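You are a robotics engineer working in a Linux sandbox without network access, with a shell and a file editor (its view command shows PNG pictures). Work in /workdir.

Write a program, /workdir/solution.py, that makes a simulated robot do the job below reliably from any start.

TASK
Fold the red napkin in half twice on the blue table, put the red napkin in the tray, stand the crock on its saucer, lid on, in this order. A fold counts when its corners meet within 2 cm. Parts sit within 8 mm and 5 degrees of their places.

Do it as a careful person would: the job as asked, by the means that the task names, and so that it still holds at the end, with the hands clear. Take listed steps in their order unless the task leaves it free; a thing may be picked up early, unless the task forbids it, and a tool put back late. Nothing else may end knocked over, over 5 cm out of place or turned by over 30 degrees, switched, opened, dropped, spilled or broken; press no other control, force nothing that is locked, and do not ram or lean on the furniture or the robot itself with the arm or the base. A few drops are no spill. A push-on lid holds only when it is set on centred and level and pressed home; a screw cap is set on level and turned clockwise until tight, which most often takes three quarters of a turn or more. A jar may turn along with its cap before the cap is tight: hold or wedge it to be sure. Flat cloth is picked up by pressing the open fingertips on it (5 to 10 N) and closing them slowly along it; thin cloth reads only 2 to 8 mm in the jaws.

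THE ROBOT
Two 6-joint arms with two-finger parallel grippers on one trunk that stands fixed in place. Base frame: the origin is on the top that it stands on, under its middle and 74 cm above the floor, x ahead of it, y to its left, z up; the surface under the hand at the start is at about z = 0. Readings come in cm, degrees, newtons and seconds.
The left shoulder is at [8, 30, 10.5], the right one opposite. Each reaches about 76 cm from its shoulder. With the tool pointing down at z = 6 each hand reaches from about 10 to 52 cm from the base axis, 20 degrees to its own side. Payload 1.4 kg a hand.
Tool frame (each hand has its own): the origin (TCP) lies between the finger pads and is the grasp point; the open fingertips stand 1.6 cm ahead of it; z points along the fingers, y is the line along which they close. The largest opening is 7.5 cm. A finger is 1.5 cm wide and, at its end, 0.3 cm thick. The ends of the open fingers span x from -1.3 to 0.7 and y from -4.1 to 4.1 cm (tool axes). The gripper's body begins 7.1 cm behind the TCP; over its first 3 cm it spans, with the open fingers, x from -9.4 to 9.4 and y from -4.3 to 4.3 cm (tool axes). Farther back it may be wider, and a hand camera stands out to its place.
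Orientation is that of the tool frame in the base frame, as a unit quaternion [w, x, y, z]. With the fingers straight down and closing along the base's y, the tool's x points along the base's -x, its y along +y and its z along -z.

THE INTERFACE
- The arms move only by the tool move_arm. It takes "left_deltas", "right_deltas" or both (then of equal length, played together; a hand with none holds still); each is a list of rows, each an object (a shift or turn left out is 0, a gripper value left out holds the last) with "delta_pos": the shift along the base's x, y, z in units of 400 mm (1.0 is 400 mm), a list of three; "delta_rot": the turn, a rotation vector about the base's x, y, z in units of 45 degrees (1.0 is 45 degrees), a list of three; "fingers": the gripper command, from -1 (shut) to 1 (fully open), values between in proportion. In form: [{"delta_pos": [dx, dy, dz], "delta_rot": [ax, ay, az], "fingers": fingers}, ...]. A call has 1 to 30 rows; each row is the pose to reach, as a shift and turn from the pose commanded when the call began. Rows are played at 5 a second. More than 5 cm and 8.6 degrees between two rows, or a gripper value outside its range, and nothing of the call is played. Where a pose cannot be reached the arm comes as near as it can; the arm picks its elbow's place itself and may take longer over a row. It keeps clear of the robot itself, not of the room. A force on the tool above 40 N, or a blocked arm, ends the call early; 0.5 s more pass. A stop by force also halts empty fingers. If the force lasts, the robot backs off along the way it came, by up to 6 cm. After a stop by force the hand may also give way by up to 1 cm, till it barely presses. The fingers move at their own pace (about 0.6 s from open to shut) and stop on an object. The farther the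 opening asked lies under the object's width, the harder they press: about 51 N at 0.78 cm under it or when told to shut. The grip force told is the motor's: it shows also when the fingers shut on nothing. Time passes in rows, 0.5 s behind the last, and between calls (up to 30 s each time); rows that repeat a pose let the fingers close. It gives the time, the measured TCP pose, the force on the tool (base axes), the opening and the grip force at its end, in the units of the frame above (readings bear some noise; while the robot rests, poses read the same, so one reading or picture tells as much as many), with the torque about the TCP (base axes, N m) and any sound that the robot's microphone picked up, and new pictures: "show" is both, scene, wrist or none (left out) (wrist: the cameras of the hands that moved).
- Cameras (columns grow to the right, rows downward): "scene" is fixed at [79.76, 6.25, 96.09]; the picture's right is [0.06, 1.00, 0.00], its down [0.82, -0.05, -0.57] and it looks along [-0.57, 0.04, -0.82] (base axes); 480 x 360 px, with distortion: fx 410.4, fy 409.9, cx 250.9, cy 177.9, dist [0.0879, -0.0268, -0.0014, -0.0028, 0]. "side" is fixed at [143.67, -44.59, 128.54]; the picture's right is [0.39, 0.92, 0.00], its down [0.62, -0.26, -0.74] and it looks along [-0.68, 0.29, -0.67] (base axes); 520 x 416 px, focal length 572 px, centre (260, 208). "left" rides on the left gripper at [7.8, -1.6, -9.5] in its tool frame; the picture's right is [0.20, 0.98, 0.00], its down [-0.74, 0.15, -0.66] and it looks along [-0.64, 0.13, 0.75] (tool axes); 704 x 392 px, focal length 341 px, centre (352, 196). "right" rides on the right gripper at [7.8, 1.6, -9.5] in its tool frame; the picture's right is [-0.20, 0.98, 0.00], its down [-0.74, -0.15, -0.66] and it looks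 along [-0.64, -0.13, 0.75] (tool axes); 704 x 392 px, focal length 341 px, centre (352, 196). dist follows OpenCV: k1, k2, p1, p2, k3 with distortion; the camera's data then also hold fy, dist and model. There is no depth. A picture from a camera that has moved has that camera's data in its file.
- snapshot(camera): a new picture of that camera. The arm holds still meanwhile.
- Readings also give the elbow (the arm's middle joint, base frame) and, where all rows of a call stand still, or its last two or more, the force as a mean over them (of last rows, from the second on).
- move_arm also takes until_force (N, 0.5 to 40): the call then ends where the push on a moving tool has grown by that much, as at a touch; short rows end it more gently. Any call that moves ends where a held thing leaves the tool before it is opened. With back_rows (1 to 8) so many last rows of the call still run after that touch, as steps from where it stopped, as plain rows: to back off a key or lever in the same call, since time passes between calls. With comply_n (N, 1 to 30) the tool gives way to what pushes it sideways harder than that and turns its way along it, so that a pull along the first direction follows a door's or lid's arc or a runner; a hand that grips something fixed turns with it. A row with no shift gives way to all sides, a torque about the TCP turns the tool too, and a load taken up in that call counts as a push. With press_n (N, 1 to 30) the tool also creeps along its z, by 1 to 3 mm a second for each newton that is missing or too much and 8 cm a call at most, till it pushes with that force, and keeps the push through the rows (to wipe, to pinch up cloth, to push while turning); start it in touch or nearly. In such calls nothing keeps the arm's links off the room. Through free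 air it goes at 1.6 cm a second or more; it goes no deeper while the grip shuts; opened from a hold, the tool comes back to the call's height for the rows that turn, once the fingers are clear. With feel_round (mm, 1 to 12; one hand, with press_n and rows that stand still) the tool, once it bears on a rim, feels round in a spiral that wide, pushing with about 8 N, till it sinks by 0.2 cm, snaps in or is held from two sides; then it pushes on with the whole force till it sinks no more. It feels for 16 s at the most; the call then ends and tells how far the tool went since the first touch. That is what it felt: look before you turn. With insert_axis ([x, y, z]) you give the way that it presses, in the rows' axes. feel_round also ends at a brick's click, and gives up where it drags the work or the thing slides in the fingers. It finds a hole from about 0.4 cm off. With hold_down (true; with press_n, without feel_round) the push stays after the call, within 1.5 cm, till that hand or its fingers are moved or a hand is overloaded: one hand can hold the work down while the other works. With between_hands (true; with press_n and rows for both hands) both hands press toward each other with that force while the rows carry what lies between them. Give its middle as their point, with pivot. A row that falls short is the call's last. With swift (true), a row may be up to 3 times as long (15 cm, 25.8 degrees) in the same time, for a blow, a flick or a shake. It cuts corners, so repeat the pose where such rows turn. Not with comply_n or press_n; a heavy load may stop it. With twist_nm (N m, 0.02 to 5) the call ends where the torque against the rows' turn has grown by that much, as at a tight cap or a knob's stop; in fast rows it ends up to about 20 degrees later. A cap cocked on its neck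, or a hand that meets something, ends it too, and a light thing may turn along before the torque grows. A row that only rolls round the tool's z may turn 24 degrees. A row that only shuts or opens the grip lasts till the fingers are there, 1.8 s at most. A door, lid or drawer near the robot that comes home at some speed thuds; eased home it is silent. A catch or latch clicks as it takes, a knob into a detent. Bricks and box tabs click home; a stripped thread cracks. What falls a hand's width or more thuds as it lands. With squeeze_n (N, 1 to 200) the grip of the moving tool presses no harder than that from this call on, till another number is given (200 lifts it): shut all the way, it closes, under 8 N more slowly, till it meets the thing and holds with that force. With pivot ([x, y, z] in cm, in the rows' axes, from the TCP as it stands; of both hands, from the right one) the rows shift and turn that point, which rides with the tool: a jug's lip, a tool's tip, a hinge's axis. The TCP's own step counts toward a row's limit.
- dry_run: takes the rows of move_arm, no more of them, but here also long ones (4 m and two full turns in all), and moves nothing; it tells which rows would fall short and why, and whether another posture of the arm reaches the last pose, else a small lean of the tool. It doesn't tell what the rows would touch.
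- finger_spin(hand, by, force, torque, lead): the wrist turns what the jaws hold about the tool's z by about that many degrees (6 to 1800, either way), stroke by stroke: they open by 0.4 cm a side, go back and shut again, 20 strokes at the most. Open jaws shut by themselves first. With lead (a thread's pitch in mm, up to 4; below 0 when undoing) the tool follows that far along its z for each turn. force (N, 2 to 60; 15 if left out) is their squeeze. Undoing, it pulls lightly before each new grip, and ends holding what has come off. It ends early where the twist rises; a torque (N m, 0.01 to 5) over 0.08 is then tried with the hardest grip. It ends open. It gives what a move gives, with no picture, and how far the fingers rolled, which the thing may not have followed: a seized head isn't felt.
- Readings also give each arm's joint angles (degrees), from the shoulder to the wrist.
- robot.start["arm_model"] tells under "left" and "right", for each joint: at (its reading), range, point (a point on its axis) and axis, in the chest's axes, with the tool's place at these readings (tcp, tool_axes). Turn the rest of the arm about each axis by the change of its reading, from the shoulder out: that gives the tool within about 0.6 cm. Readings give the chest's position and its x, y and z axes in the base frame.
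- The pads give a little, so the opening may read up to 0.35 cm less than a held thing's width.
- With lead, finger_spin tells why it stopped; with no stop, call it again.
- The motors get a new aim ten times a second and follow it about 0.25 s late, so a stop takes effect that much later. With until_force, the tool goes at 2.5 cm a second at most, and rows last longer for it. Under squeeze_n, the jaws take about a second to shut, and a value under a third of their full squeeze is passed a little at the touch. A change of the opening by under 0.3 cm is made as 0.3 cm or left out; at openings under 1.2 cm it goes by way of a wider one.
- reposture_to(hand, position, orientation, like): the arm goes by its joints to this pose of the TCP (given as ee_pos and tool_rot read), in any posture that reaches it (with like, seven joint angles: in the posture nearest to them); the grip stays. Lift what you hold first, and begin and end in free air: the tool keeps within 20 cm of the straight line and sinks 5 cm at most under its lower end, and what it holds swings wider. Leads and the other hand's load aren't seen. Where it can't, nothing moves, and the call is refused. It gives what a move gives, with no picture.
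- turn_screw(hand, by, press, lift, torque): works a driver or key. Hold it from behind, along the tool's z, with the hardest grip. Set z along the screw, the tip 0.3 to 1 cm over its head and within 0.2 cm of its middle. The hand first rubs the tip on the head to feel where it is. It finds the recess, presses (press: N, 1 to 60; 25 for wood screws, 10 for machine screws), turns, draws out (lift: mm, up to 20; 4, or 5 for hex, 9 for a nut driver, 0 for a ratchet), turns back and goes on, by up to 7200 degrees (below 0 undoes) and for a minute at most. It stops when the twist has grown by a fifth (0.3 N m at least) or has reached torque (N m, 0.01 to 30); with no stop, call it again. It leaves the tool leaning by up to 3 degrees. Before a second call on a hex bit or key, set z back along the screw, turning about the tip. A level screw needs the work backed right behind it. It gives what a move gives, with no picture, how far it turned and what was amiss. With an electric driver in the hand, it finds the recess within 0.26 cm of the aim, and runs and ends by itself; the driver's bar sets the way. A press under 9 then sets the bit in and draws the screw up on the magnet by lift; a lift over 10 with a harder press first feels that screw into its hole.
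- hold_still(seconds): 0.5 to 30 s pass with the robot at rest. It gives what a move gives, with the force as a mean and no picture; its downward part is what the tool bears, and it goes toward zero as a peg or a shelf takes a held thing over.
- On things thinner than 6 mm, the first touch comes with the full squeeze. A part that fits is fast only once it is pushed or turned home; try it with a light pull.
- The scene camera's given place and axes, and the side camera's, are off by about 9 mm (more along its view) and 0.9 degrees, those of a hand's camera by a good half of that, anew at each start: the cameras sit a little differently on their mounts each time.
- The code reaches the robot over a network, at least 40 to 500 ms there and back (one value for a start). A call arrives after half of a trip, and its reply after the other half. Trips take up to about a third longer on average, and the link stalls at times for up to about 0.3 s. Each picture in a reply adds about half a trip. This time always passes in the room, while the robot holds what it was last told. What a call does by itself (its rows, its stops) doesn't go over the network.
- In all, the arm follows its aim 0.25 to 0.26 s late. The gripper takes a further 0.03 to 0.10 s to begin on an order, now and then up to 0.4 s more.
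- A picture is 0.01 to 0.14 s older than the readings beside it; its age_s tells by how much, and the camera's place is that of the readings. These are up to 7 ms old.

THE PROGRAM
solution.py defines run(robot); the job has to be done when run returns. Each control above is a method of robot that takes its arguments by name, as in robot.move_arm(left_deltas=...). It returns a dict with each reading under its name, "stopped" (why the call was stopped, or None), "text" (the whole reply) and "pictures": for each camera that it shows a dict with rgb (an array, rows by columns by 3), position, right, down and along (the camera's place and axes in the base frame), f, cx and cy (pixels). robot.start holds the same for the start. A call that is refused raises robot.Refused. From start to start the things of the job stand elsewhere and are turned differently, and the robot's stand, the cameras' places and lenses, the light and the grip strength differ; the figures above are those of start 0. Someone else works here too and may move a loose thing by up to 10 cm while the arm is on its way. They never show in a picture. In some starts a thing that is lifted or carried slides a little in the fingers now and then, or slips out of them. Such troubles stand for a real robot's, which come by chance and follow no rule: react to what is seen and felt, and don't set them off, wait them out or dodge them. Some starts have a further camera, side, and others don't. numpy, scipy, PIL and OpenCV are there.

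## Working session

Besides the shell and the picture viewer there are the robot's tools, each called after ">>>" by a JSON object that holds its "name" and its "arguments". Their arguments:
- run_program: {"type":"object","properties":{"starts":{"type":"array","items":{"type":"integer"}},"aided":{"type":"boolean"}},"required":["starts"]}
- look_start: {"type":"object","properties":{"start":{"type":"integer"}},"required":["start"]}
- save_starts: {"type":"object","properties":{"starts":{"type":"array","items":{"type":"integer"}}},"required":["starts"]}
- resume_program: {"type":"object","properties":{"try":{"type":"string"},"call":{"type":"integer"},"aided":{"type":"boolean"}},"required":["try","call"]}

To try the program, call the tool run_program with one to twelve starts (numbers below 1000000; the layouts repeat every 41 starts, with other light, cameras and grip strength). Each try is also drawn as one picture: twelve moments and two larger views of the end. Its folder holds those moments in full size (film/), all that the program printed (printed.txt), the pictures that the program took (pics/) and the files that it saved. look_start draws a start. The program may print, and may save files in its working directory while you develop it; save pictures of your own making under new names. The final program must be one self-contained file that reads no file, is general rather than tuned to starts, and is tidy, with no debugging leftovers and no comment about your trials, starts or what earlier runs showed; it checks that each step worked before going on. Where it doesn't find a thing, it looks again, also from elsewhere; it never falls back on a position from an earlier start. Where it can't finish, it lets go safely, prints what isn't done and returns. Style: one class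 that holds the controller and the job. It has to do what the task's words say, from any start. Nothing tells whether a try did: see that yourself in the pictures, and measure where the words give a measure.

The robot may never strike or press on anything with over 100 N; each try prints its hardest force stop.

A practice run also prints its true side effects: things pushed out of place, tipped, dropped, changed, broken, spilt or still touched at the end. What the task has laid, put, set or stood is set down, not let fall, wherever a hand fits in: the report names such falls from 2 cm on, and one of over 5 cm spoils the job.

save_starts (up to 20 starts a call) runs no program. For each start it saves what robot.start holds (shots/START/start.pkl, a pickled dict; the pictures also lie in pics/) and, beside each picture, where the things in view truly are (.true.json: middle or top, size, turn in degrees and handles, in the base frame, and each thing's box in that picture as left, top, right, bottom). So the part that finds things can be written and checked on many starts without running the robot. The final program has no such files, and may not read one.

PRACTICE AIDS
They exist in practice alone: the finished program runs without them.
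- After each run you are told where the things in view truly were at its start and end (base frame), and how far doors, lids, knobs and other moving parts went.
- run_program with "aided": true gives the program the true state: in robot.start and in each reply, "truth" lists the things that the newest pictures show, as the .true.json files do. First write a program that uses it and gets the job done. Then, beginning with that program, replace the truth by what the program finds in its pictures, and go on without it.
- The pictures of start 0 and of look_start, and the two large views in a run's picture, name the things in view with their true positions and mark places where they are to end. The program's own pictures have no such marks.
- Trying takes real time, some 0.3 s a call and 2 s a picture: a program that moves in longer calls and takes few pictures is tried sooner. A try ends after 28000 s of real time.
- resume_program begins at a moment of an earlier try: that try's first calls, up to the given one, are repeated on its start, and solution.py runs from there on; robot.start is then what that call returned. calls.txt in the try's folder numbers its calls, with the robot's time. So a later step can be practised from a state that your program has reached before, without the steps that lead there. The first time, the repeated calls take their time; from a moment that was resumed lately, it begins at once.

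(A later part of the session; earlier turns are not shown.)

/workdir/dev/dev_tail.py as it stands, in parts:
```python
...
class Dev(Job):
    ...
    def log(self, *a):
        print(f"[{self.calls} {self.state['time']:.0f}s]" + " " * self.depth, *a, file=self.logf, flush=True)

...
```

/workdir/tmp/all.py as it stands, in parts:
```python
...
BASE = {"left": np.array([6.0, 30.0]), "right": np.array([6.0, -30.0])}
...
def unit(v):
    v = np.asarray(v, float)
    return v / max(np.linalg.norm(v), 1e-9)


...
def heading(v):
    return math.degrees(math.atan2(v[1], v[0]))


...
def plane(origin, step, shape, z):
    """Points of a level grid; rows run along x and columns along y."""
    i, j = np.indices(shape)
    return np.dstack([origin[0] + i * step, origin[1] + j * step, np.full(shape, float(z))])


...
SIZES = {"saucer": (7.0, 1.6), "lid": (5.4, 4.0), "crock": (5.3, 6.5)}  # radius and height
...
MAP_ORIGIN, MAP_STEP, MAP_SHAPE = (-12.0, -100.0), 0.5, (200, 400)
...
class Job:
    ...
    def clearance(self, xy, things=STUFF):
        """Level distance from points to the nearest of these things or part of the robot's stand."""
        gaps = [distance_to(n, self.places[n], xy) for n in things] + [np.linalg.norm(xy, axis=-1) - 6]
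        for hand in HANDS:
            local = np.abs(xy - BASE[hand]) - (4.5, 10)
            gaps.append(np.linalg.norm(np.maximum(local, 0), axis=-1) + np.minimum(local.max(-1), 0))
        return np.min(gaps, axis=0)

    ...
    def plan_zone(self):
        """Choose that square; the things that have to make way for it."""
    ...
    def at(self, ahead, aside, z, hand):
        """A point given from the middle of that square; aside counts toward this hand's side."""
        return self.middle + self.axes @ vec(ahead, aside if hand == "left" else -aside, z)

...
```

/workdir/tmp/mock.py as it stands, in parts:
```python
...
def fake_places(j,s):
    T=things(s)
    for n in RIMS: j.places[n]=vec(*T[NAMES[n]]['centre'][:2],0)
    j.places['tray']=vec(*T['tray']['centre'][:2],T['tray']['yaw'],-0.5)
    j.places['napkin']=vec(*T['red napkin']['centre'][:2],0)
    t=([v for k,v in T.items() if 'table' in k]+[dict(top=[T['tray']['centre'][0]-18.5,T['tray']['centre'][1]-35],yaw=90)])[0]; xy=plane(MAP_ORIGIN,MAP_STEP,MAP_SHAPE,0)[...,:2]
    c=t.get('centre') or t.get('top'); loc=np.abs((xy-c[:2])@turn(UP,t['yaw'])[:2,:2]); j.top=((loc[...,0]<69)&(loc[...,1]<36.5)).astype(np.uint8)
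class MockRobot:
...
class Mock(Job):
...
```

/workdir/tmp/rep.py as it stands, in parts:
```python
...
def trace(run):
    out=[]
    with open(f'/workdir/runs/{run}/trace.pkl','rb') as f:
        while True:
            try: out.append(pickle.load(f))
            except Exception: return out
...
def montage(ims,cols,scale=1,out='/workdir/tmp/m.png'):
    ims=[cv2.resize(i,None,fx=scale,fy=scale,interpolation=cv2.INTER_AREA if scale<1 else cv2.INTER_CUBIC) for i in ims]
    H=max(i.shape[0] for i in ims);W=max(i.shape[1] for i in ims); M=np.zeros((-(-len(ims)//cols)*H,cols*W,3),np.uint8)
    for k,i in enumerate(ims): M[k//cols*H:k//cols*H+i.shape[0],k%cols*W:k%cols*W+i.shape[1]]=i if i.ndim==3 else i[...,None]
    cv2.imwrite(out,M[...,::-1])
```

View /workdir/tmp/m.png

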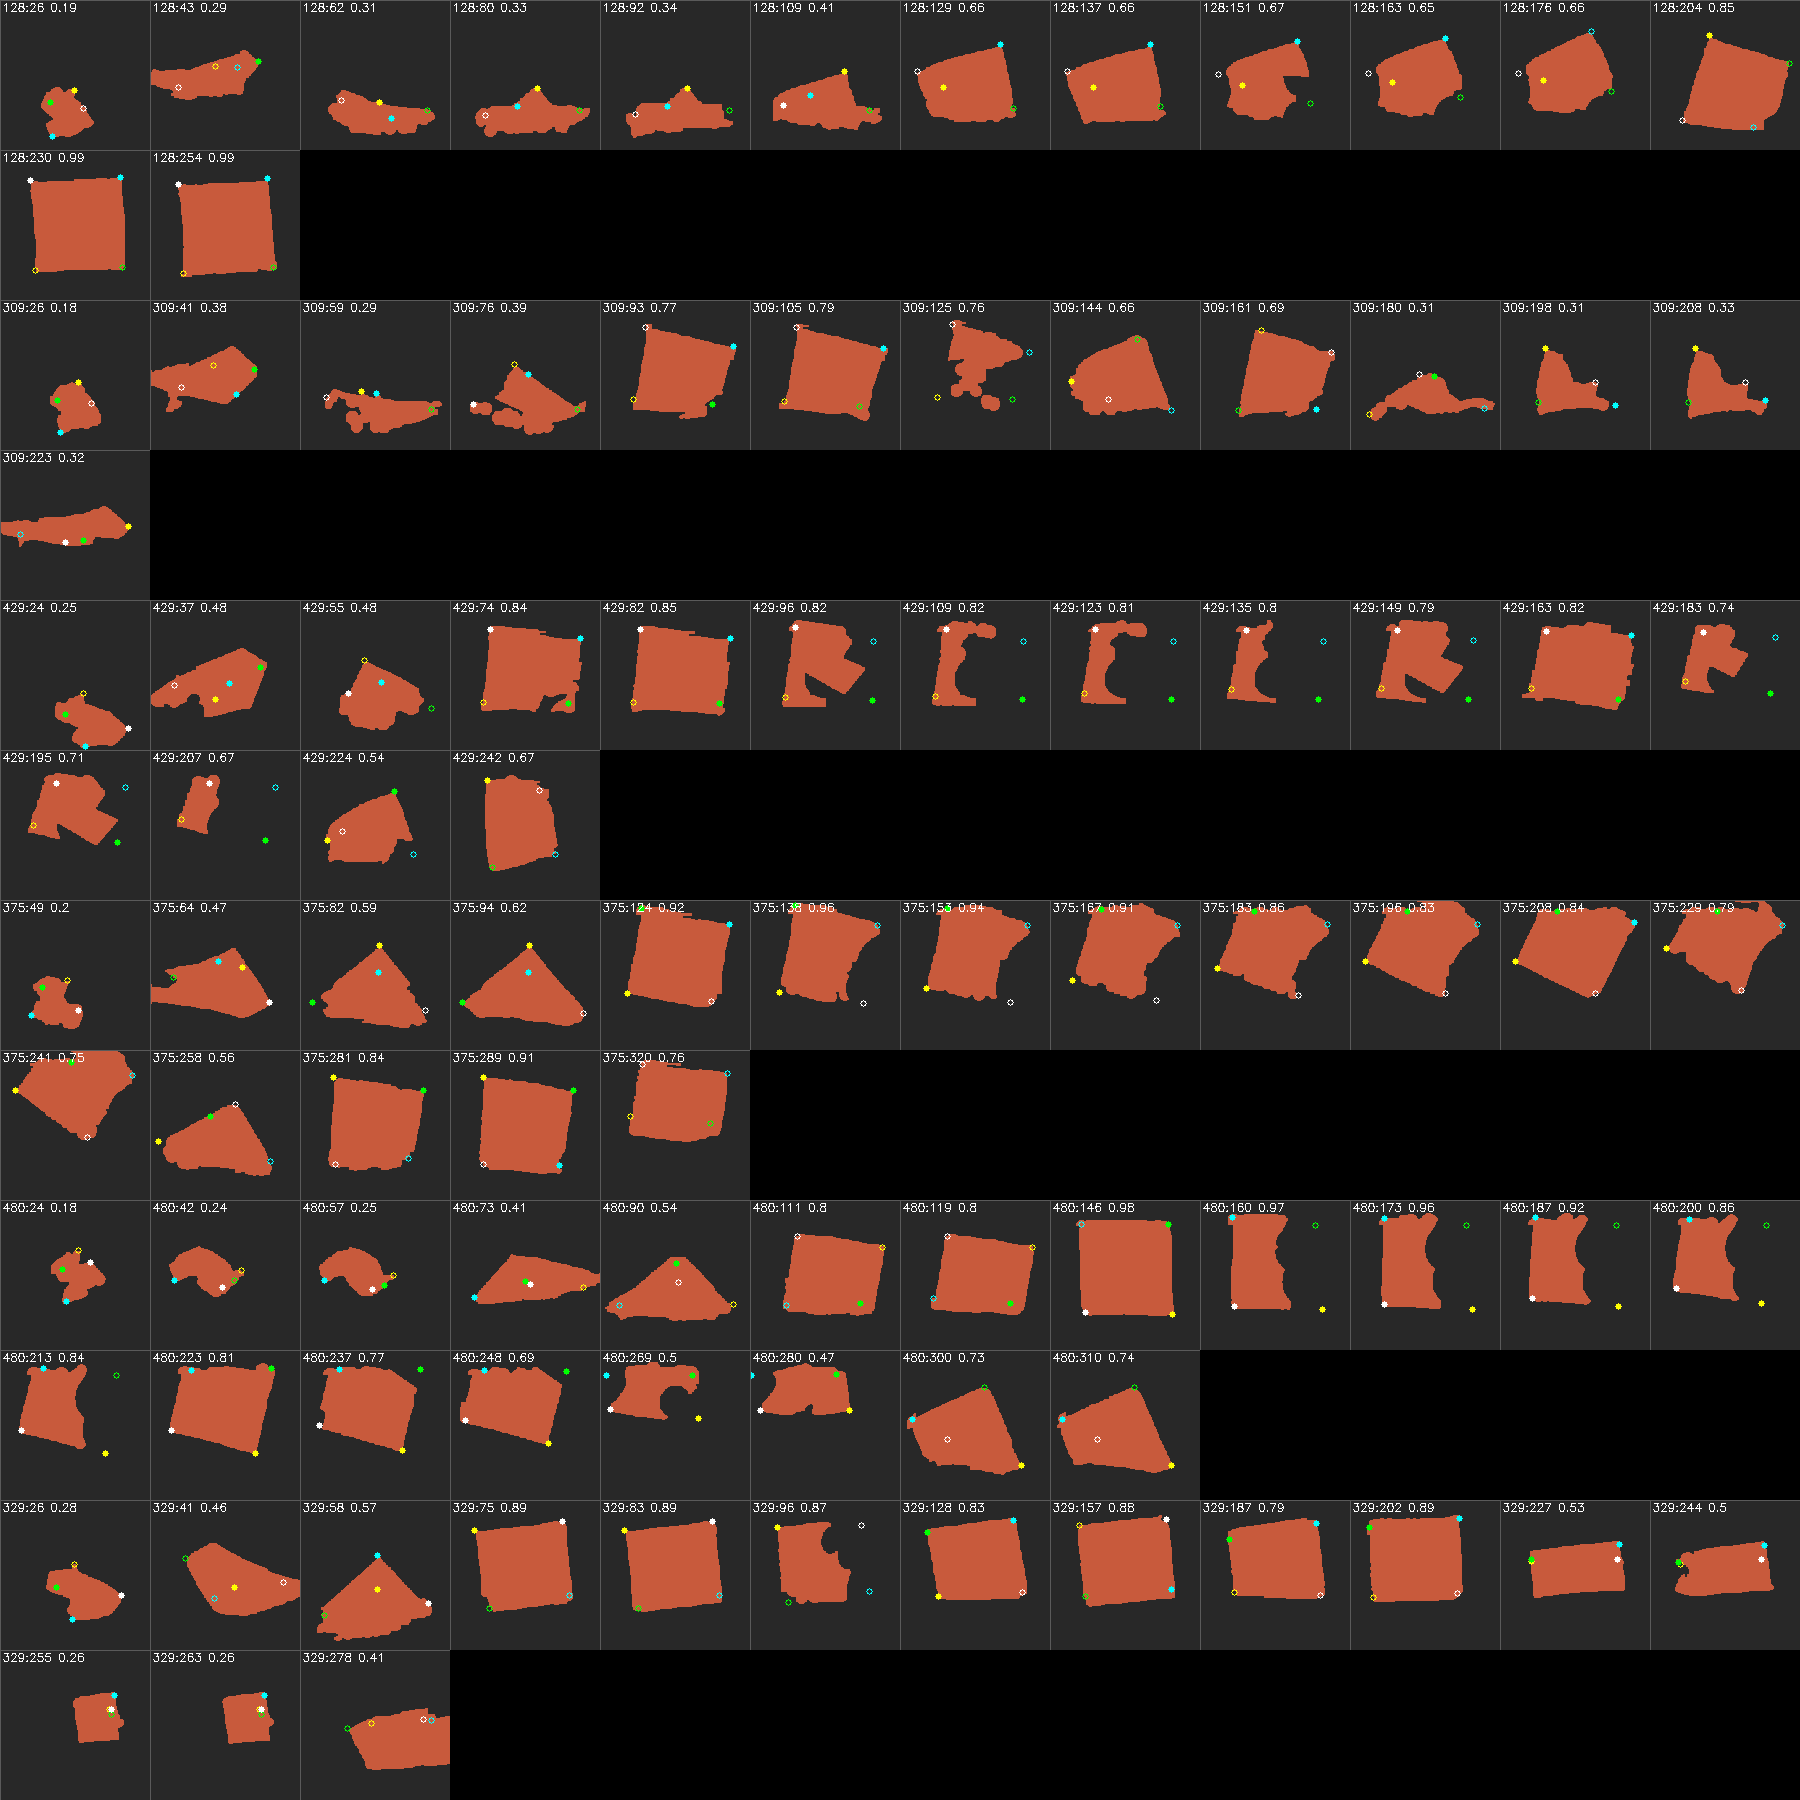

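```bash
cd /workdir; cat > tmp/pin4.py <<'E'
import sys,re,glob,json
exec(open('/workdir/tmp/rep.py').read())
rows=[]
for d in sorted(glob.glob(f'/workdir/runs/{sys.argv[1]}_start*')):
    T=trace(d.split('/')[-1]); tr=[t for t in T if t[0]=='view'][0][-1]
    Z=[t[2] for t in T if t[0]=='zone'][0]
    xs=plane(MAP_ORIGIN,MAP_STEP,MAP_SHAPE,0)[...,0][Z['top']>0]
    edge=tr['blue table']['centre'][0]+36.5 if 'blue table' in tr else None
    M={t[1]:t for t in T if t[0]=='move'}
    print(d.split('/')[-1],'edge',edge,'seen',xs.max(),'zone',Z['middle'][:2].round(1),round(heading(Z['axes'][:,0])))
    for l in open(d+'/log.txt'):
        m=re.match(r'\[(\d+) .*pinch (\w+) (\[.*?\]) at \[(.*?)\] op ([\d.]+) y (\[.*?\]) z (\[.*?\]) w ([\d.]+)',l)
        if m:
            c,h=int(m[1]),m[2]; p=np.array(eval(m[3])); at=np.array(m[4].split(),float); y=np.array(eval(m[6])); z=np.array(eval(m[7]))
            rad=unit(p-BASE[h]); F=M[c-2][3][h+'_force'][2]
            rows.append((d.split('start')[-1],c,h[0],float(m[5]),round(np.linalg.norm(p-BASE[h])),round(math.degrees(math.asin(z[:2]@rad))),round(abs(y[:2]@rad),1),round(edge-p[0],1),at[2],F,float(m[8])))
print('run call hand op reach lean y.rad edge z F w')
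for r in rows:
    if r[-1]<0.12 and r[3]!=6.5: print(*r)
ok=[r for r in rows if r[3]!=6.5]
print(len(ok),sum(r[-1]>0.11 for r in ok))
for lo,hi in ((0,30),(30,40),(40,48),(48,53),(53,70)):
    s=[r for r in ok if lo<=r[4]<hi and r[7]>3.5]; print(lo,hi,len(s),sum(r[-1]>0.11 for r in s),'F',np.round(np.percentile([r[9] for r in s],[10,50,90])) if s else '', 'z',np.round(np.percentile([r[8] for r in s],[10,50,90]),2) if s else '')
E
python3 tmp/pin4.py 016
```

```text
Traceback (most recent call last):
  File "/workdir/tmp/pin4.py", line 8, in <module>
    edge=tr['blue table']['centre'][0]+36.5 if 'blue table' in tr else None
         ~~~~~~~~~~~~~~~~^^^^^^^^^^
KeyError: 'centre'
```

```bash
cd /workdir; python3 - <<'E'
exec(open('/workdir/tmp/rep.py').read())
T=trace('016_start429'); tr=[t for t in T if t[0]=='view'][0][-1]
print(tr['blue table'])
E
sed -i "s/tr\['blue table'\]\['centre'\]\[0\]/tr['blue table']['top'][0]/" tmp/pin4.py; python3 tmp/pin4.py 016
```

```text
{'name': 'blue table', 'top': [9.5, 10.0, 0.0], 'size': [138.0, 73.0], 'yaw': 90.0}
016_start0 edge 56.0 seen 57.0 zone [38.5 10.5] 0
016_start128 edge 56.0 seen 56.5 zone [38.  12.5] 0
016_start173 edge 56.0 seen 57.0 zone [37.5  0. ] 0
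016_start216 edge 56.0 seen 56.5 zone [38.5  0. ] 0
016_start259 edge 56.0 seen 56.5 zone [39. 14.] 0
016_start309 edge 51.0 seen 51.5 zone [34.   8.5] 0
016_start329 edge 56.0 seen 57.0 zone [ 32.5 -27.5] 5
016_start375 edge 51.0 seen 52.0 zone [30.5 30. ] -5
016_start429 edge 46.0 seen 47.0 zone [31.5 16.5] 0
016_start43 edge 51.0 seen 51.5 zone [33.5 11.5] 0
016_start480 edge 51.0 seen 52.0 zone [34.  -9.5] 0
016_start85 edge 51.0 seen 52.0 zone [33.5  8.5] -5
run call hand op reach lean y.rad edge z F w
0 256 l 4.0 51 2 0.9 8.7 0.12 8.6 0.0
128 86 l 4.0 28 0 0.3 26.5 0.33 10.3 0.0
128 145 r 4.0 54 24 0.3 8.8 0.69 6.4 0.0
128 157 r 4.0 56 28 0.4 7.1 0.75 10.4 0.0
128 170 r 5.0 57 24 0.4 6.6 0.78 7.6 0.0
173 100 l 4.0 52 0 0.9 11.7 0.19 8.8 0.0
173 215 l 4.0 44 0 0.4 8.1 -0.03 9.4 0.08
259 124 l 4.0 44 0 0.6 6.1 0.06 8.3 0.0
309 119 l 4.0 46 1 0.5 0.0 -0.08 8.5 0.0
329 90 l 4.0 58 30 0.1 8.9 0.76 7.2 0.09
329 283 l 4.0 55 24 0.6 24.8 1.29 9.4 0.0
375 132 r 4.0 59 34 0.1 3.3 0.68 4.2 0.11
375 132 l 4.0 49 0 1.0 -3.1 -1.65 9.3 0.0
375 145 l 4.0 49 4 0.5 -2.2 -0.68 7.7 0.0
375 161 l 5.0 48 0 0.8 -1.8 -0.35 7.5 0.0
375 175 l 6.0 48 4 0.7 -1.7 -0.23 6.4 0.11
375 190 l 4.5 49 0 1.0 -2.2 -0.52 8.8 0.0
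375 223 l 4.0 48 0 0.9 -1.9 -0.87 9.3 0.0
375 235 l 5.0 49 0 1.0 -2.3 -0.93 8.7 0.0
429 90 l 4.0 42 0 0.8 -2.0 -0.47 5.5 0.0
429 103 l 4.0 42 0 0.2 -2.0 -0.95 7.9 0.0
429 117 l 5.0 42 0 0.4 -1.7 -0.32 7.3 0.0
429 129 l 6.0 41 0 0.4 -1.0 -0.15 7.5 0.1
429 143 l 4.5 42 0 0.8 -2.1 -0.85 7.1 0.0
429 177 l 4.0 41 0 0.7 -1.4 -0.13 7.5 0.0
429 189 l 5.0 42 0 0.6 -1.7 -0.13 8.0 0.0
429 201 l 6.0 41 0 0.5 -1.1 -0.17 8.0 0.07
480 49 r 4.0 32 0 0.4 16.6 0.02 7.5 0.0
480 154 l 4.0 52 18 0.3 -1.5 0.25 5.7 0.0
480 167 l 4.0 53 21 0.0 -2.8 -1.53 1.3 0.0
480 181 l 5.0 53 18 0.1 -1.5 0.14 5.3 0.0
480 194 l 6.0 53 21 0.0 -1.5 0.24 7.4 0.0
480 207 l 4.5 53 21 0.1 -1.9 -0.06 4.7 0.0
480 231 l 4.0 53 21 0.2 -2.2 0.17 7.1 0.0
480 242 l 5.0 52 15 0.1 -1.6 0.16 7.1 0.0
480 263 r 4.0 49 0 1.0 -3.8 -0.37 5.7 0.0
480 274 r 5.0 44 0 1.0 4.2 -0.03 7.3 0.0
152 115
0 30 15 14 F [ 9. 11. 12.] z [-0.05  0.08  0.28]
30 40 43 42 F [ 8. 10. 12.] z [-0.12  0.02  0.28]
40 48 33 30 F [ 7.  9. 11.] z [-0.13  0.06  0.25]
48 53 7 5 F [ 8.  9. 10.] z [0.05 0.19 0.43]
53 70 14 9 F [ 6.  8. 10.] z [0.63 0.76 0.88]
```

```bash
cd /workdir; ls shots | sort -n | tr '\n' ' '; cat tmp/zone.py; cat tmp/mock.py; cat tmp/rep.py
```

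```text
0 1 2 3 4 5 6 7 8 9 10 11 12 13 14 15 16 17 18 19 20 21 22 23 24 25 26 27 28 29 30 31 32 33 34 35 36 37 38 39 42 43 46 49 50 55 59 61 62 64 69 87 96 100 102 103 141 143 182 223 exec(open('/workdir/tmp/rep.py').read())
def fake(s):
    T=things(s); st=pickle.load(open('/workdir/shots/0/start.pkl','rb')); j=Job(FakeRobot(st))
    for n in RIMS: j.places[n]=vec(*T[NAMES[n]]['centre'][:2])
    j.places['tray']=vec(*T['tray']['centre'][:2],T['tray']['yaw'],-0.5)
    t=[v for k,v in T.items() if 'table' in k][0]; xy=plane(MAP_ORIGIN,MAP_STEP,MAP_SHAPE,0)[...,:2]
    c=t.get('centre') or t.get('top'); loc=np.abs((xy-c[:2])@turn(UP,t['yaw'])[:2,:2]); j.top=((loc[...,0]<69)&(loc[...,1]<36.5)).astype(np.uint8)
    return j,T
if __name__=='__main__':
  for s in map(int,sys.argv[1:]):
    try: j,T=fake(s)
    except Exception as e: print(s,'-',e); continue
    j.plan_zone()
    sq=np.array([j.at(u,v,0,'left')[:2] for u in np.linspace(-15.6,15.6,17) for v in np.linspace(-15.6,15.6,17)])
    print(s,j.middle[:2],round(heading(j.axes[:,0])),j.near[0],'far',[round(np.linalg.norm(j.at(14,14,0,h)[:2]-BASE[h])) for h in HANDS],'near',[round(np.linalg.norm(j.at(-14,14,0,h)[:2]-BASE[h])) for h in HANDS],*[f'{n[:3]} {distance_to(n,j.places[n],sq).min():.1f}' for n in STUFF], 'lid',j.places['lid'] if distance_to('lid',j.places['lid'],sq).min()<2.5 else '')
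"""Kinematic dry run of the whole job on the layouts' true places."""
exec(open('/workdir/tmp/rep.py').read())
import traceback, time
def fake_places(j,s):
    T=things(s)
    for n in RIMS: j.places[n]=vec(*T[NAMES[n]]['centre'][:2],0)
    j.places['tray']=vec(*T['tray']['centre'][:2],T['tray']['yaw'],-0.5)
    j.places['napkin']=vec(*T['red napkin']['centre'][:2],0)
    t=([v for k,v in T.items() if 'table' in k]+[dict(top=[T['tray']['centre'][0]-18.5,T['tray']['centre'][1]-35],yaw=90)])[0]; xy=plane(MAP_ORIGIN,MAP_STEP,MAP_SHAPE,0)[...,:2]
    c=t.get('centre') or t.get('top'); loc=np.abs((xy-c[:2])@turn(UP,t['yaw'])[:2,:2]); j.top=((loc[...,0]<69)&(loc[...,1]<36.5)).astype(np.uint8)
class MockRobot:
    class Refused(Exception): pass
    def __init__(s):
        st=pickle.load(open('/workdir/shots/0/start.pkl','rb')); s.start={k:v for k,v in st.items() if k!='pictures'}; s.st=dict(s.start); s.notes=[]; s.stage=''; s.t=0; s.thick=0.2
    def reposture_to(s,**kw): return s.st
    def move_arm(s,swift=False,**kw):
        st=dict(s.st,stopped=None,text=''); n=0; tracks={}
        for h in HANDS:
            p0,R0=vec(*s.st[h+'_ee_pos']),from_quat(s.st[h+'_tool_rot']); rows=kw.get(h+'_deltas'); tracks[h]=[joints(h,p0,R0)]
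            if not rows: continue
            pp,RR=p0,R0; n=len(rows); tracks[h]=[]
            for r in rows:
                p=p0+40*vec(*r['delta_pos']); R=Rotation.from_rotvec(45*vec(*r['delta_rot']),degrees=True).as_matrix()@R0
                k=3 if swift else 1
                if np.linalg.norm(p-pp)>5*k or np.linalg.norm(rotvec(R@RR.T))>8.6*k: s.notes.append((s.stage,'ROW',h,np.linalg.norm(p-pp).round(1),np.linalg.norm(rotvec(R@RR.T)).round(1)))
                assert -1<=r['fingers']<=1
                pp,RR=p,R; q=joints(h,p,R); tracks[h].append(q)
                if slack(q)<-1: s.notes.append((s.stage,'limit',h,np.round(q).tolist()))
                if gap(body(h,q)[7:],np.vstack([body(h,q)[:2],[*BASE[h],4,5]]))<-0.3 or gap(body(h,q)[2:],POLE)<3: s.notes.append((s.stage,'self',h))
            st[h+'_ee_pos']=p.tolist(); st[h+'_tool_rot']=to_quat(R); w=(r['fingers']+1)*3.75
            st[h+'_width']=w if w>0 else (s.st[h+'_width'] if s.st[h+'_width']<0.1 or s.st[h+'_width']==s.thick else (s.thick if p[2]<3 or s.thick>0.3 and p[2]<12 else 0))
        g=min(gap(body('left',tracks['left'][min(i,len(tracks['left'])-1)]),body('right',tracks['right'][min(i,len(tracks['right'])-1)])) for i in range(n))
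        if g<3: s.notes.append((s.stage,'gap',round(g,1)))
        if g<3 and os.environ.get('V'):
            for i in range(n):
                q=[tracks[h][min(i,len(tracks[h])-1)] for h in HANDS]; a,b=body('left',q[0]),body('right',q[1]); D=np.linalg.norm(a[:,None,:3]-b[None,:,:3],axis=2)-a[:,None,3]-b[None,:,3]
                if D.min()==g: print(s.stage,i,n,round(g,1),np.unravel_index(D.argmin(),D.shape),a[-1,:3].round(),b[-1,:3].round(),np.round(q[0]),np.round(q[1]))
        s.t+=0.2*n+0.9; s.st=st; return st
def poly(P):
    P=np.array(P)[:,:2]; pts=plane(P.mean(0)-40,CELL,(CELLS,CELLS),0)[...,:2]; m=np.zeros((CELLS,CELLS),np.uint8)
    cv2.fillPoly(m,[np.round((P-pts[0,0])/CELL).astype(np.int32)[:,::-1]],1); return shape_of(pts,m)
class Mock(Job):
    def look(s,name): return None
    def command(s,hand,p,R):
        try: return super().command(hand,p,R)
        except Unfinished:
            raise Unfinished(f"reach {hand} {p} r {np.linalg.norm(p[:2]-BASE[hand]):.0f} az {heading(p[:2]-BASE[hand]):.0f} y {R[:,1]} z {R[:,2]}")
    def survey(s): s.swing(REST)
    def locate(s,name,hand):
        s.visit({hand:s.lookout(hand,outline(name,s.places[name])[::4],0.0)},0.0); return s.places[name]
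    def rect(s,c,a,b,R=None):
        R=s.axes if R is None else R
        return [c+R@vec(u*a/2,v*b/2,0) for u,v in ((1,1),(-1,1),(-1,-1),(1,-1))]
    def map_napkin(s,hands,guess,matters=None,sharp=0):
        hand=min(hands,key=lambda h: np.linalg.norm(guess.mean(0)[:2]-BASE[h])); s.visit({hand:s.lookout(hand,guess,0.0)},0.0)
        F=s.far; k=s.script.pop(0)
        if k=='heap':
            if np.linalg.norm(s.places['napkin'][:2]-BASE[s.near])>57: s.script.insert(0,'heap'); P=ring(s.places['napkin'],8); s.places['napkin']=s.middle; return poly(P)
            return poly(ring(s.places['napkin'],8)*1+np.random.default_rng(0).normal(0,.3,(48,3)))
        if k=='drag': return poly([s.at(-4,-20,0,F),s.at(6,0,0,F),s.at(1,10,0,F),s.at(-8,0,0,F)])
        if k=='tri': return poly([s.at(-13,-18,0,F),s.at(8,0,0,F),s.at(-13,18,0,F)])
        if k=='near': return poly(s.rect(s.at(1,0,0,F),28,31))
        if k=='skew': return poly(s.rect(s.at(1,0,0,F),28,28))
        if k=='flat': return poly(s.rect(s.middle,31,31))
        if k=='half': s.half=s.rect(s.middle,15.4,31); return poly(s.rect(s.middle,15.4,31))
        if k=='quarter': return poly(s.rect(guess.mean(0),15.4,15.4))
        if k=='tray': return poly(s.rect(vec(*s.places['tray'][:2],0),15.4,15.4,turn(UP,s.places['tray'][2])))
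    def stretch(s,middle,turns,span):
        span=36 if s.script[0]=='tri' else 29
        s.carry({h:[(middle+s.axes[:,1]*side*(span+2)/2,turns[h])] for h,side in zip(HANDS,(1,-1))}); return span
    def move(s,name,goal):
        s.robot.thick={'crock':0.45,'lid':2.2}[name]; s.robot.notes.append((name,s.plan_move(name,goal)))
        r=super().move(name,goal); s.robot.thick=0.2; return r
    def both(s,grip):
        r=super().both(grip)
        if r is None: s.robot.notes.append((s.robot.stage,'NOGRIP'))
        return r
    def let_go(s,hands,opening=4.0):
        if opening==3.0: s.robot.notes.append((s.robot.stage,'slant',[round(math.degrees(math.acos(min(1,-s.pose(h)[1][2,2])))) for h in hands]))
        super().let_go(hands,opening)
def staged(name):
    inner=getattr(Mock,name)
    def call(s,*a,**k):
        old,s.robot.stage=s.robot.stage,name
        r=inner(s,*a,**k); s.robot.stage=old; return r
    setattr(Mock,name,call)
for n in ('spread','open_out','draw_out','lay_out','fold_once','fold_again','to_tray','stack','make_way','map_napkin','locate','lift_heap','take','take_side','smooth'): staged(n)
measure=lambda views,name,place: np.array(place)
if __name__=='__main__':
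  for s in map(int,sys.argv[1:]):
    r=MockRobot(); j=Mock(r); t0=time.time()
    try: fake_places(j,s)
    except Exception as e: print(s,'no shot'); continue
    j.script=['heap','drag','tri','near','near','flat','half','half','quarter','tray']; err=''; room=0
    try:
        j.prepare()
        sq=np.array([j.at(u,v,0,'left')[:2] for u in np.linspace(-15.6,15.6,17) for v in np.linspace(-15.6,15.6,17)]); room=j.clearance(sq).min()
        box=corners(j.spread(),j.axes[:,0]); j.smooth(box,(0,3)); j.smooth(box,(1,2)); j.ROUTE=('drag','hang','corner')[s%3]; j.to_tray(j.fold_again(j.fold_once(box))); j.stack('crock','saucer',WELL); j.stack('lid','crock',SEAT); j.swing(REST)
    except Unfinished as e: err='UNFINISHED '+r.stage+' '+str(e)+' '+' < '.join(f.name for f in traceback.extract_tb(e.__traceback__)[::-1] if f.name!='call')
    notes=[]
    for n in r.notes:
        if n[:2] not in [m[:2] for m in notes]: notes.append(n)
    print(s,j.middle[:2],round(heading(j.axes[:,0])),j.near[0],f'room {room:.1f} t {r.t:.0f} cpu {time.time()-t0:.0f}',err,' '.join(' '.join(map(str,n)).replace("'",'')+';' for n in notes),flush=True)
import json,glob,pickle,sys,os
open('/workdir/tmp/all.py','w').write(''.join(open(_f).read() for _f in sorted(glob.glob('/workdir/dev/p[0-9]*.py')))); exec(compile(open('/workdir/tmp/all.py').read(),'/workdir/tmp/all.py','exec'))
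np.set_printoptions(precision=2,suppress=True,linewidth=200)
NAMES = {"saucer": "saucer", "lid": "crock lid", "crock": "soup crock", "tray": "tray", "napkin": "red napkin"}
def things(s):
    T={}
    for f in glob.glob(f'/workdir/shots/{s}/pics/*.true.json') or glob.glob(f'/workdir/shots/{s%41}/pics/*.true.json'):
        for t in json.load(open(f))['things']: T[t['name']]=t
    return T
class FakeRobot:
    def __init__(s,start): s.start=start
def trace(run):
    out=[]
    with open(f'/workdir/runs/{run}/trace.pkl','rb') as f:
        while True:
            try: out.append(pickle.load(f))
            except Exception: return out
def replay(run,calls=None,fresh=False):
    """job, views as they were (or with zero errors when fresh)"""
    tr=[t for t in trace(run) if t[0]=='view']; j=Job(FakeRobot(tr[0][4])); V=[]
    files={n:iter(sorted(glob.glob(f'/workdir/runs/{run}/pics/*_{n}.png'),key=lambda f:int(f.split('/')[-1].split('_')[0]))) for n in ('left','right','scene','side')}
    for _,call,name,pic,state,errors,places,truth in tr:
        f=next(files[name])
        if calls is not None and call not in calls: continue
        j.state=state
        if not fresh: j.errors=errors; j.places=places
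        v=j.view(name,dict(pic,rgb=cv2.imread(f)[...,::-1].copy())); v['call']=call; v['truth']=truth; v['places']=places; V.append(v)
    return j,V
def montage(ims,cols,scale=1,out='/workdir/tmp/m.png'):
    ims=[cv2.resize(i,None,fx=scale,fy=scale,interpolation=cv2.INTER_AREA if scale<1 else cv2.INTER_CUBIC) for i in ims]
    H=max(i.shape[0] for i in ims);W=max(i.shape[1] for i in ims); M=np.zeros((-(-len(ims)//cols)*H,cols*W,3),np.uint8)
    for k,i in enumerate(ims): M[k//cols*H:k//cols*H+i.shape[0],k%cols*W:k%cols*W+i.shape[1]]=i if i.ndim==3 else i[...,None]
    cv2.imwrite(out,M[...,::-1])
```

```bash
cd /workdir; cat > tmp/lay.py <<'E'
import sys; sys.argv=sys.argv[:1]+sys.argv[1:]
src=open('/workdir/tmp/mock.py').read().split("if __name__")[0]; exec(src)
ims=[]
for s in range(40):
    r=MockRobot(); j=Mock(r); fake_places(j,s); mv=j.plan_zone()
    S=190;k=S/130; px=lambda p:tuple(np.round([S/2-(p[1])*k,S*0.55-(p[0])*k]).astype(int).tolist())
    im=np.full((125,S,3),30,np.uint8)
    xy=plane(MAP_ORIGIN,MAP_STEP,MAP_SHAPE,0)[...,:2]; c=j.clearance(xy)
    for p,t,cc in zip(xy.reshape(-1,2),j.top.ravel(),c.ravel()):
        u,v=px(p)
        if 0<=u<S and 0<=v<125: im[v,u]=(200,200,200) if cc<0 else (60,90,140) if t else (30,30,30)
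    for n,col in (('lid',(255,160,0)),('crock',(255,60,0))): cv2.circle(im,px(j.places[n]),int(SIZES[n][0]*k),col,-1)
    B=np.array([px(j.at(u,v,0,'left')) for u,v in ((15.7,15.7),(-15.7,15.7),(-15.7,-15.7),(15.7,-15.7))]); cv2.polylines(im,[B],True,(0,255,0))
    cv2.circle(im,px(j.places['napkin']),3,(255,0,0),-1)
    cv2.putText(im,f"{s} e{xy[...,0][j.top>0].max():.0f} {','.join(mv)}",(2,11),0,.4,(255,255,255)); im[:,0]=0; ims.append(im)
montage(ims,8)
E
rm -f tmp/m.png; time python3 tmp/lay.py
```

```text
real	0m50.574s
user	0m50.449s
sys	0m0.220s
```

View /workdir/tmp/m.png

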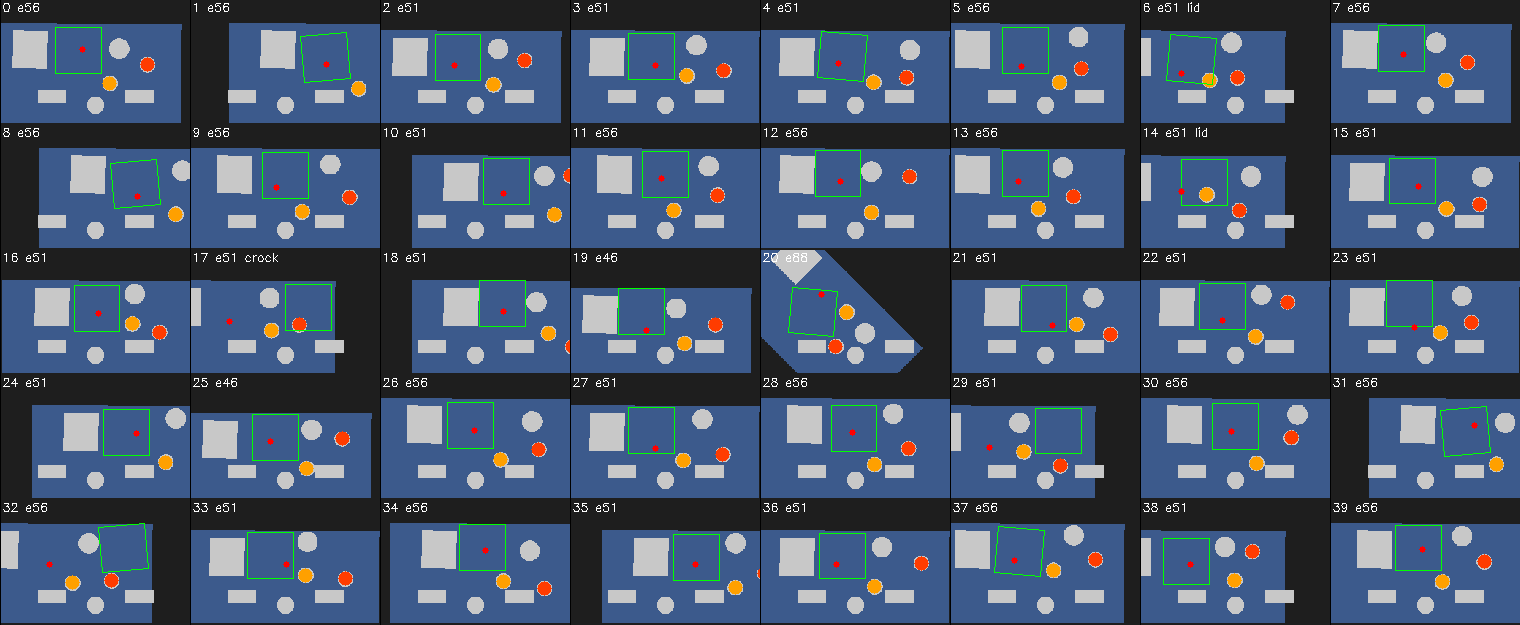

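```bash
cd /workdir; cat > tmp/inset.py <<'E'
import re,glob,numpy as np,sys
np.set_printoptions(precision=1,suppress=True)
for d in sorted(glob.glob(f'/workdir/runs/{sys.argv[1]}_start*')):
    L=open(d+'/log.txt').read().split('\n'); sq=False; pins=[]
    for i,l in enumerate(L):
        if ' pinch ' in l: pins.append((l.split()[3],re.search(r'w ([\d.]+) corner (\d) at ([\d.]+)',l).groups()))
        if 'square lay' in l: sq=l.split('lay')[1]
        if sq and 'let_go' in l:
            tips={k:np.array(eval(v)) for k,v in eval(l[l.index('{'):]).items()}
            C=np.array(eval(re.search(r'\[\[.*?\]\]',L[i+1])[0]))
            if len(tips)==2:
                s=d.split('start')[-1]+sq+f" span {np.linalg.norm(tips['left']-tips['right']):.1f}"
                for h,t in tips.items():
                    k=np.linalg.norm(C-t,axis=1).argmin(); far=max(C[(k+1)%4],C[k-1],key=lambda c:c[0])
                    p=[p for p in pins if p[0]==h][-1][1]
                    s+=f" | {h[0]} x {t[0]:.0f} z {t[2]} c{k} w{p[0]} at {p[2]} corner {C[k]-t} far {far-t}"
                print(s)
            sq=False
E
python3 tmp/inset.py 016
```

```text
0 0.5 2.0 span 29.3 | l x 26 z 2.4 c3 w0.2 at 0.3 corner [0.  0.1 0.1] far [28.7  0.4 -2. ] | r x 26 z 2.7 c0 w0.17 at 1.1 corner [-0.2 -0.6  0.8] far [29.1 -0.8 -2.6]
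128 0.15 1.0 span 26.8 | l x 25 z 0.9 c3 w0.16 at 2.7 corner [-0.4  0.6  2.9] far [26.7 -8.1 -0.8] | r x 25 z 1.9 c2 w0.22 at 6.6 corner [-4.3  3.6  0.2] far [16.8 -9.1 -0.3]
128 0.5 2.0 span 27.4 | l x 25 z 2.0 c0 w0.21 at 0.8 corner [-0.2 -0.6  0.2] far [28.5  1.6 -1.8] | r x 25 z 2.5 c1 w0.18 at 2.6 corner [-0.7 -1.5  2. ] far [29.4 -2.3 -2.4]
173 0.5 2.0 span 28.8 | l x 24 z 2.4 c1 w0.16 at 0.5 corner [-0.3 -0.3  0.2] far [28.4  0.9 -2.3] | r x 24 z 2.2 c2 w0.19 at 1.1 corner [-0.9 -0.2  1.1] far [28.7 -0.4 -2.1]
173 0.15 1.0 span 29.6 | l x 24 z 1.4 c0 w0.22 at 0.5 corner [-0.4 -0.6  0. ] far [28.2  1.1 -1.3] | r x 24 z 0.9 c3 w0.19 at 0.6 corner [-0.8  0.6  0.2] far [29.  -0.3 -0.4]
216 0.15 1.0 span 28.7 | l x 25 z 1.4 c2 w0.2 at 0.6 corner [-0.5 -0.6 -0.2] far [27.6  0.1 -0.6] | r x 25 z 1.3 c3 w0.23 at 0.3 corner [ 0.2 -0.1 -0.2] far [29.2 -1.1 -1.2]
259 0.5 2.0 span 28.8 | l x 25 z 2.3 c2 w0.2 at 0.2 corner [ 0.  -0.1  0. ] far [27.8 -3.9 -2.2] | r x 25 z 2.8 c1 w0.15 at 1.3 corner [-0.2  1.6 -0.2] far [24.4 -5.3 -2.2]
329 0.5 2.0 span 28.2 | l x 28 z 2.6 c0 w0.15 at 0.9 corner [ 0.  -0.5 -1.5] far [19.8  4.2 -2.5] | r x 30 z 2.1 c3 w0.21 at 0.6 corner [ 0.6 -0.5  0. ] far [21.6  2.2 -2. ]
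329 0.15 1.0 span 27.8 | l x 25 z 2.4 c1 w0.21 at 1.6 corner [ 1.   1.  -0.6] far [24.8  3.7 -1.9] | r x 27 z 1.3 c2 w0.78 at 1.1 corner [ 0.9  0.1 -0.9] far [25.   1.1 -1.2]
329 0.5 2.0 span 28.1 | l x 28 z 2.6 c0 w0.15 at 1.0 corner [ 0.5  0.  -1.2] far [17.3  3.4 -2.5] | r x 30 z 2.3 c3 w0.21 at 0.2 corner [ 0.3 -0.1  0. ] far [20.6  1.4 -2.2]
375 0.15 1.0 span 26.9 | l x 28 z 1.2 c0 w0.16 at 0.3 corner [-0.2 -0.4  0. ] far [25.5 -2.8 -1.3] | r x 26 z 1.6 c3 w0.18 at 1.0 corner [-0.6  0.3  0.6] far [22.6 -6.6 -1.5]
375 0.5 2.0 span 28.9 | l x 30 z 2.1 c0 w0.16 at 1.9 corner [-0.2  0.9  1.4] far [22.1 -4.6 -1.3] | r x 27 z 2.9 c1 w0.15 at 1.5 corner [ 1.3 -0.2 -1.4] far [21.2 -5.  -2.1]
375 0.15 1.0 span 28.3 | l x 28 z 0.8 c3 w0.12 at 1.5 corner [0.4 0.5 1.2] far [24.6 -1.2 -0.4] | r x 26 z 1.6 c2 w0.16 at 0.5 corner [-0.4  0.3  0.1] far [23.2 -3.4 -1.5]
43 0.15 1.0 span 28.9 | l x 20 z 1.1 c3 w0.15 at 0.3 corner [ 0.1 -0.3 -0.2] far [29.7 -0.3 -1. ] | r x 20 z 1.7 c0 w0.16 at 1.5 corner [-0.7  0.1  1.2] far [28.6 -1.6 -0.8]
43 0.5 2.0 span 28.7 | l x 22 z 2.4 c2 w0.15 at 0.8 corner [-0.2 -0.9  0.1] far [28.2 -0.1 -2.3] | r x 22 z 2.9 c1 w0.17 at 1.5 corner [ 0.4  1.4 -0.3] far [27.6 -2.1 -2.8]
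480 0.15 1.0 span 28.7 | l x 23 z 2.0 c3 w0.18 at 0.7 corner [-0.4 -0.4  0.3] far [28.6  1.5 -1.5] | r x 23 z 1.4 c0 w0.15 at 2.1 corner [-0.1 -0.2  2. ] far [28.8 -0.2 -1.3]
85 0.5 2.0 span 27.2 | l x 24 z 2.2 c2 w0.16 at 0.3 corner [ 0.4  0.3 -0.1] far [28.5 -2.4 -2.3] | r x 21 z 2.7 c1 w0.19 at 0.7 corner [-0.3 -0.7  0.3] far [28.3 -5.2 -2.6]
85 0.15 1.0 span 28.7 | l x 24 z 1.2 c3 w0.16 at 1.3 corner [ 1.   0.6 -0.1] far [29.4 -3.4 -1.7] | r x 21 z 1.7 c0 w0.19 at 1.6 corner [0.7 1.2 0. ] far [26.9 -4.1 -0.7]
```

```bash
cd /workdir; rm -f tmp/m.png; cat tmp/pic.py; awk '/square lay/{f=1} /EARS/{f=0} f' runs/016_start329/log.txt | grep -E "carry" | cut -c1-110 | head -12; python3 tmp/pic.py 3 1.1 016_start329:112,113,114,115,116,117 2>&1 | tail -3
```

```text
import sys
exec(open('/workdir/tmp/rep.py').read())
# pic.py cols scale run:call,call ...
ims=[]
for arg in sys.argv[3:]:
    run,calls=arg.split(':'); calls=[int(c) for c in calls.split(',')]
    tr=[t for t in trace(run) if t[0]=='view']
    files={n:iter(sorted(glob.glob(f'/workdir/runs/{run}/pics/*_{n}.png'),key=lambda f:int(f.split('/')[-1].split('_')[0]))) for n in ('left','right','scene','side')}
    for t in tr:
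        f=next(files[t[2]])
        if t[1] in calls:
            im=cv2.imread(f)[...,::-1].copy(); cv2.putText(im,f'{run[9:]}:{t[1]} {t[2]}',(5,22),0,.7,(255,255,0),2); ims.append(im)
montage(ims,int(sys.argv[1]),float(sys.argv[2]))
[106 178s]      nap carry {l:[35.7, -14.6, 32.1] r:[37.6, -39.9, 32.7]} w [0.15, 0.21] lean [58, 67] [[35.4, -
[108 179s]      nap carry {l:[35.2, -13.1, 32.6] r:[37.7, -41.6, 32.9]} w [0.15, 0.21] lean [57, 68] [[34.7, -
[110 180s]      nap carry {l:[34.7, -12.8, 32.9] r:[37.8, -42.7, 33.5]} w [0.15, 0.21] lean [57, 68] [[34.2, -
[112 183s]      nap carry {l:[54.5, -10.7, 32.6] r:[57.0, -39.9, 32.6]} w [0.15, 0.21] lean [72, 73] [[54.1, -
[114 188s]      nap carry {l:[27.7, -14.9, 2.6] r:[30.1, -43.0, 2.1]} w [0.15, 0.21] lean [16, 37] [[27.7, -15
[137 218s]      nap carry {l:[35.7, -13.9, 32.5] r:[37.7, -40.3, 32.9]} w [0.21, 0.24] lean [59, 63] [[34.4, -
[139 219s]      nap carry {l:[35.2, -12.7, 32.6] r:[37.7, -41.9, 33.2]} w [0.21, 0.24] lean [58, 63] [[35.0, -
[141 220s]      nap carry {l:[34.8, -12.1, 33.4] r:[37.6, -42.4, 33.9]} w [0.21, 0.24] lean [58, 63] [[34.6, -
[143 222s]      nap carry {l:[54.3, -10.6, 32.3] r:[57.2, -40.0, 32.8]} w [0.18, 0.24] lean [74, 76] [[52.5, -
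[145 227s]      nap carry {l:[25.0, -15.1, 2.4] r:[26.9, -42.8, 1.3]} w [0.21, 0.3] lean [13, 14] [[49.8, -11.
[167 258s]      nap carry {l:[35.5, -14.5, 32.2] r:[37.7, -40.1, 32.8]} w [0.15, 0.21] lean [58, 67] [[35.2, -
[169 259s]      nap carry {l:[35.1, -13.1, 32.6] r:[37.7, -41.9, 32.9]} w [0.15, 0.21] lean [56, 67] [[34.5, -
```

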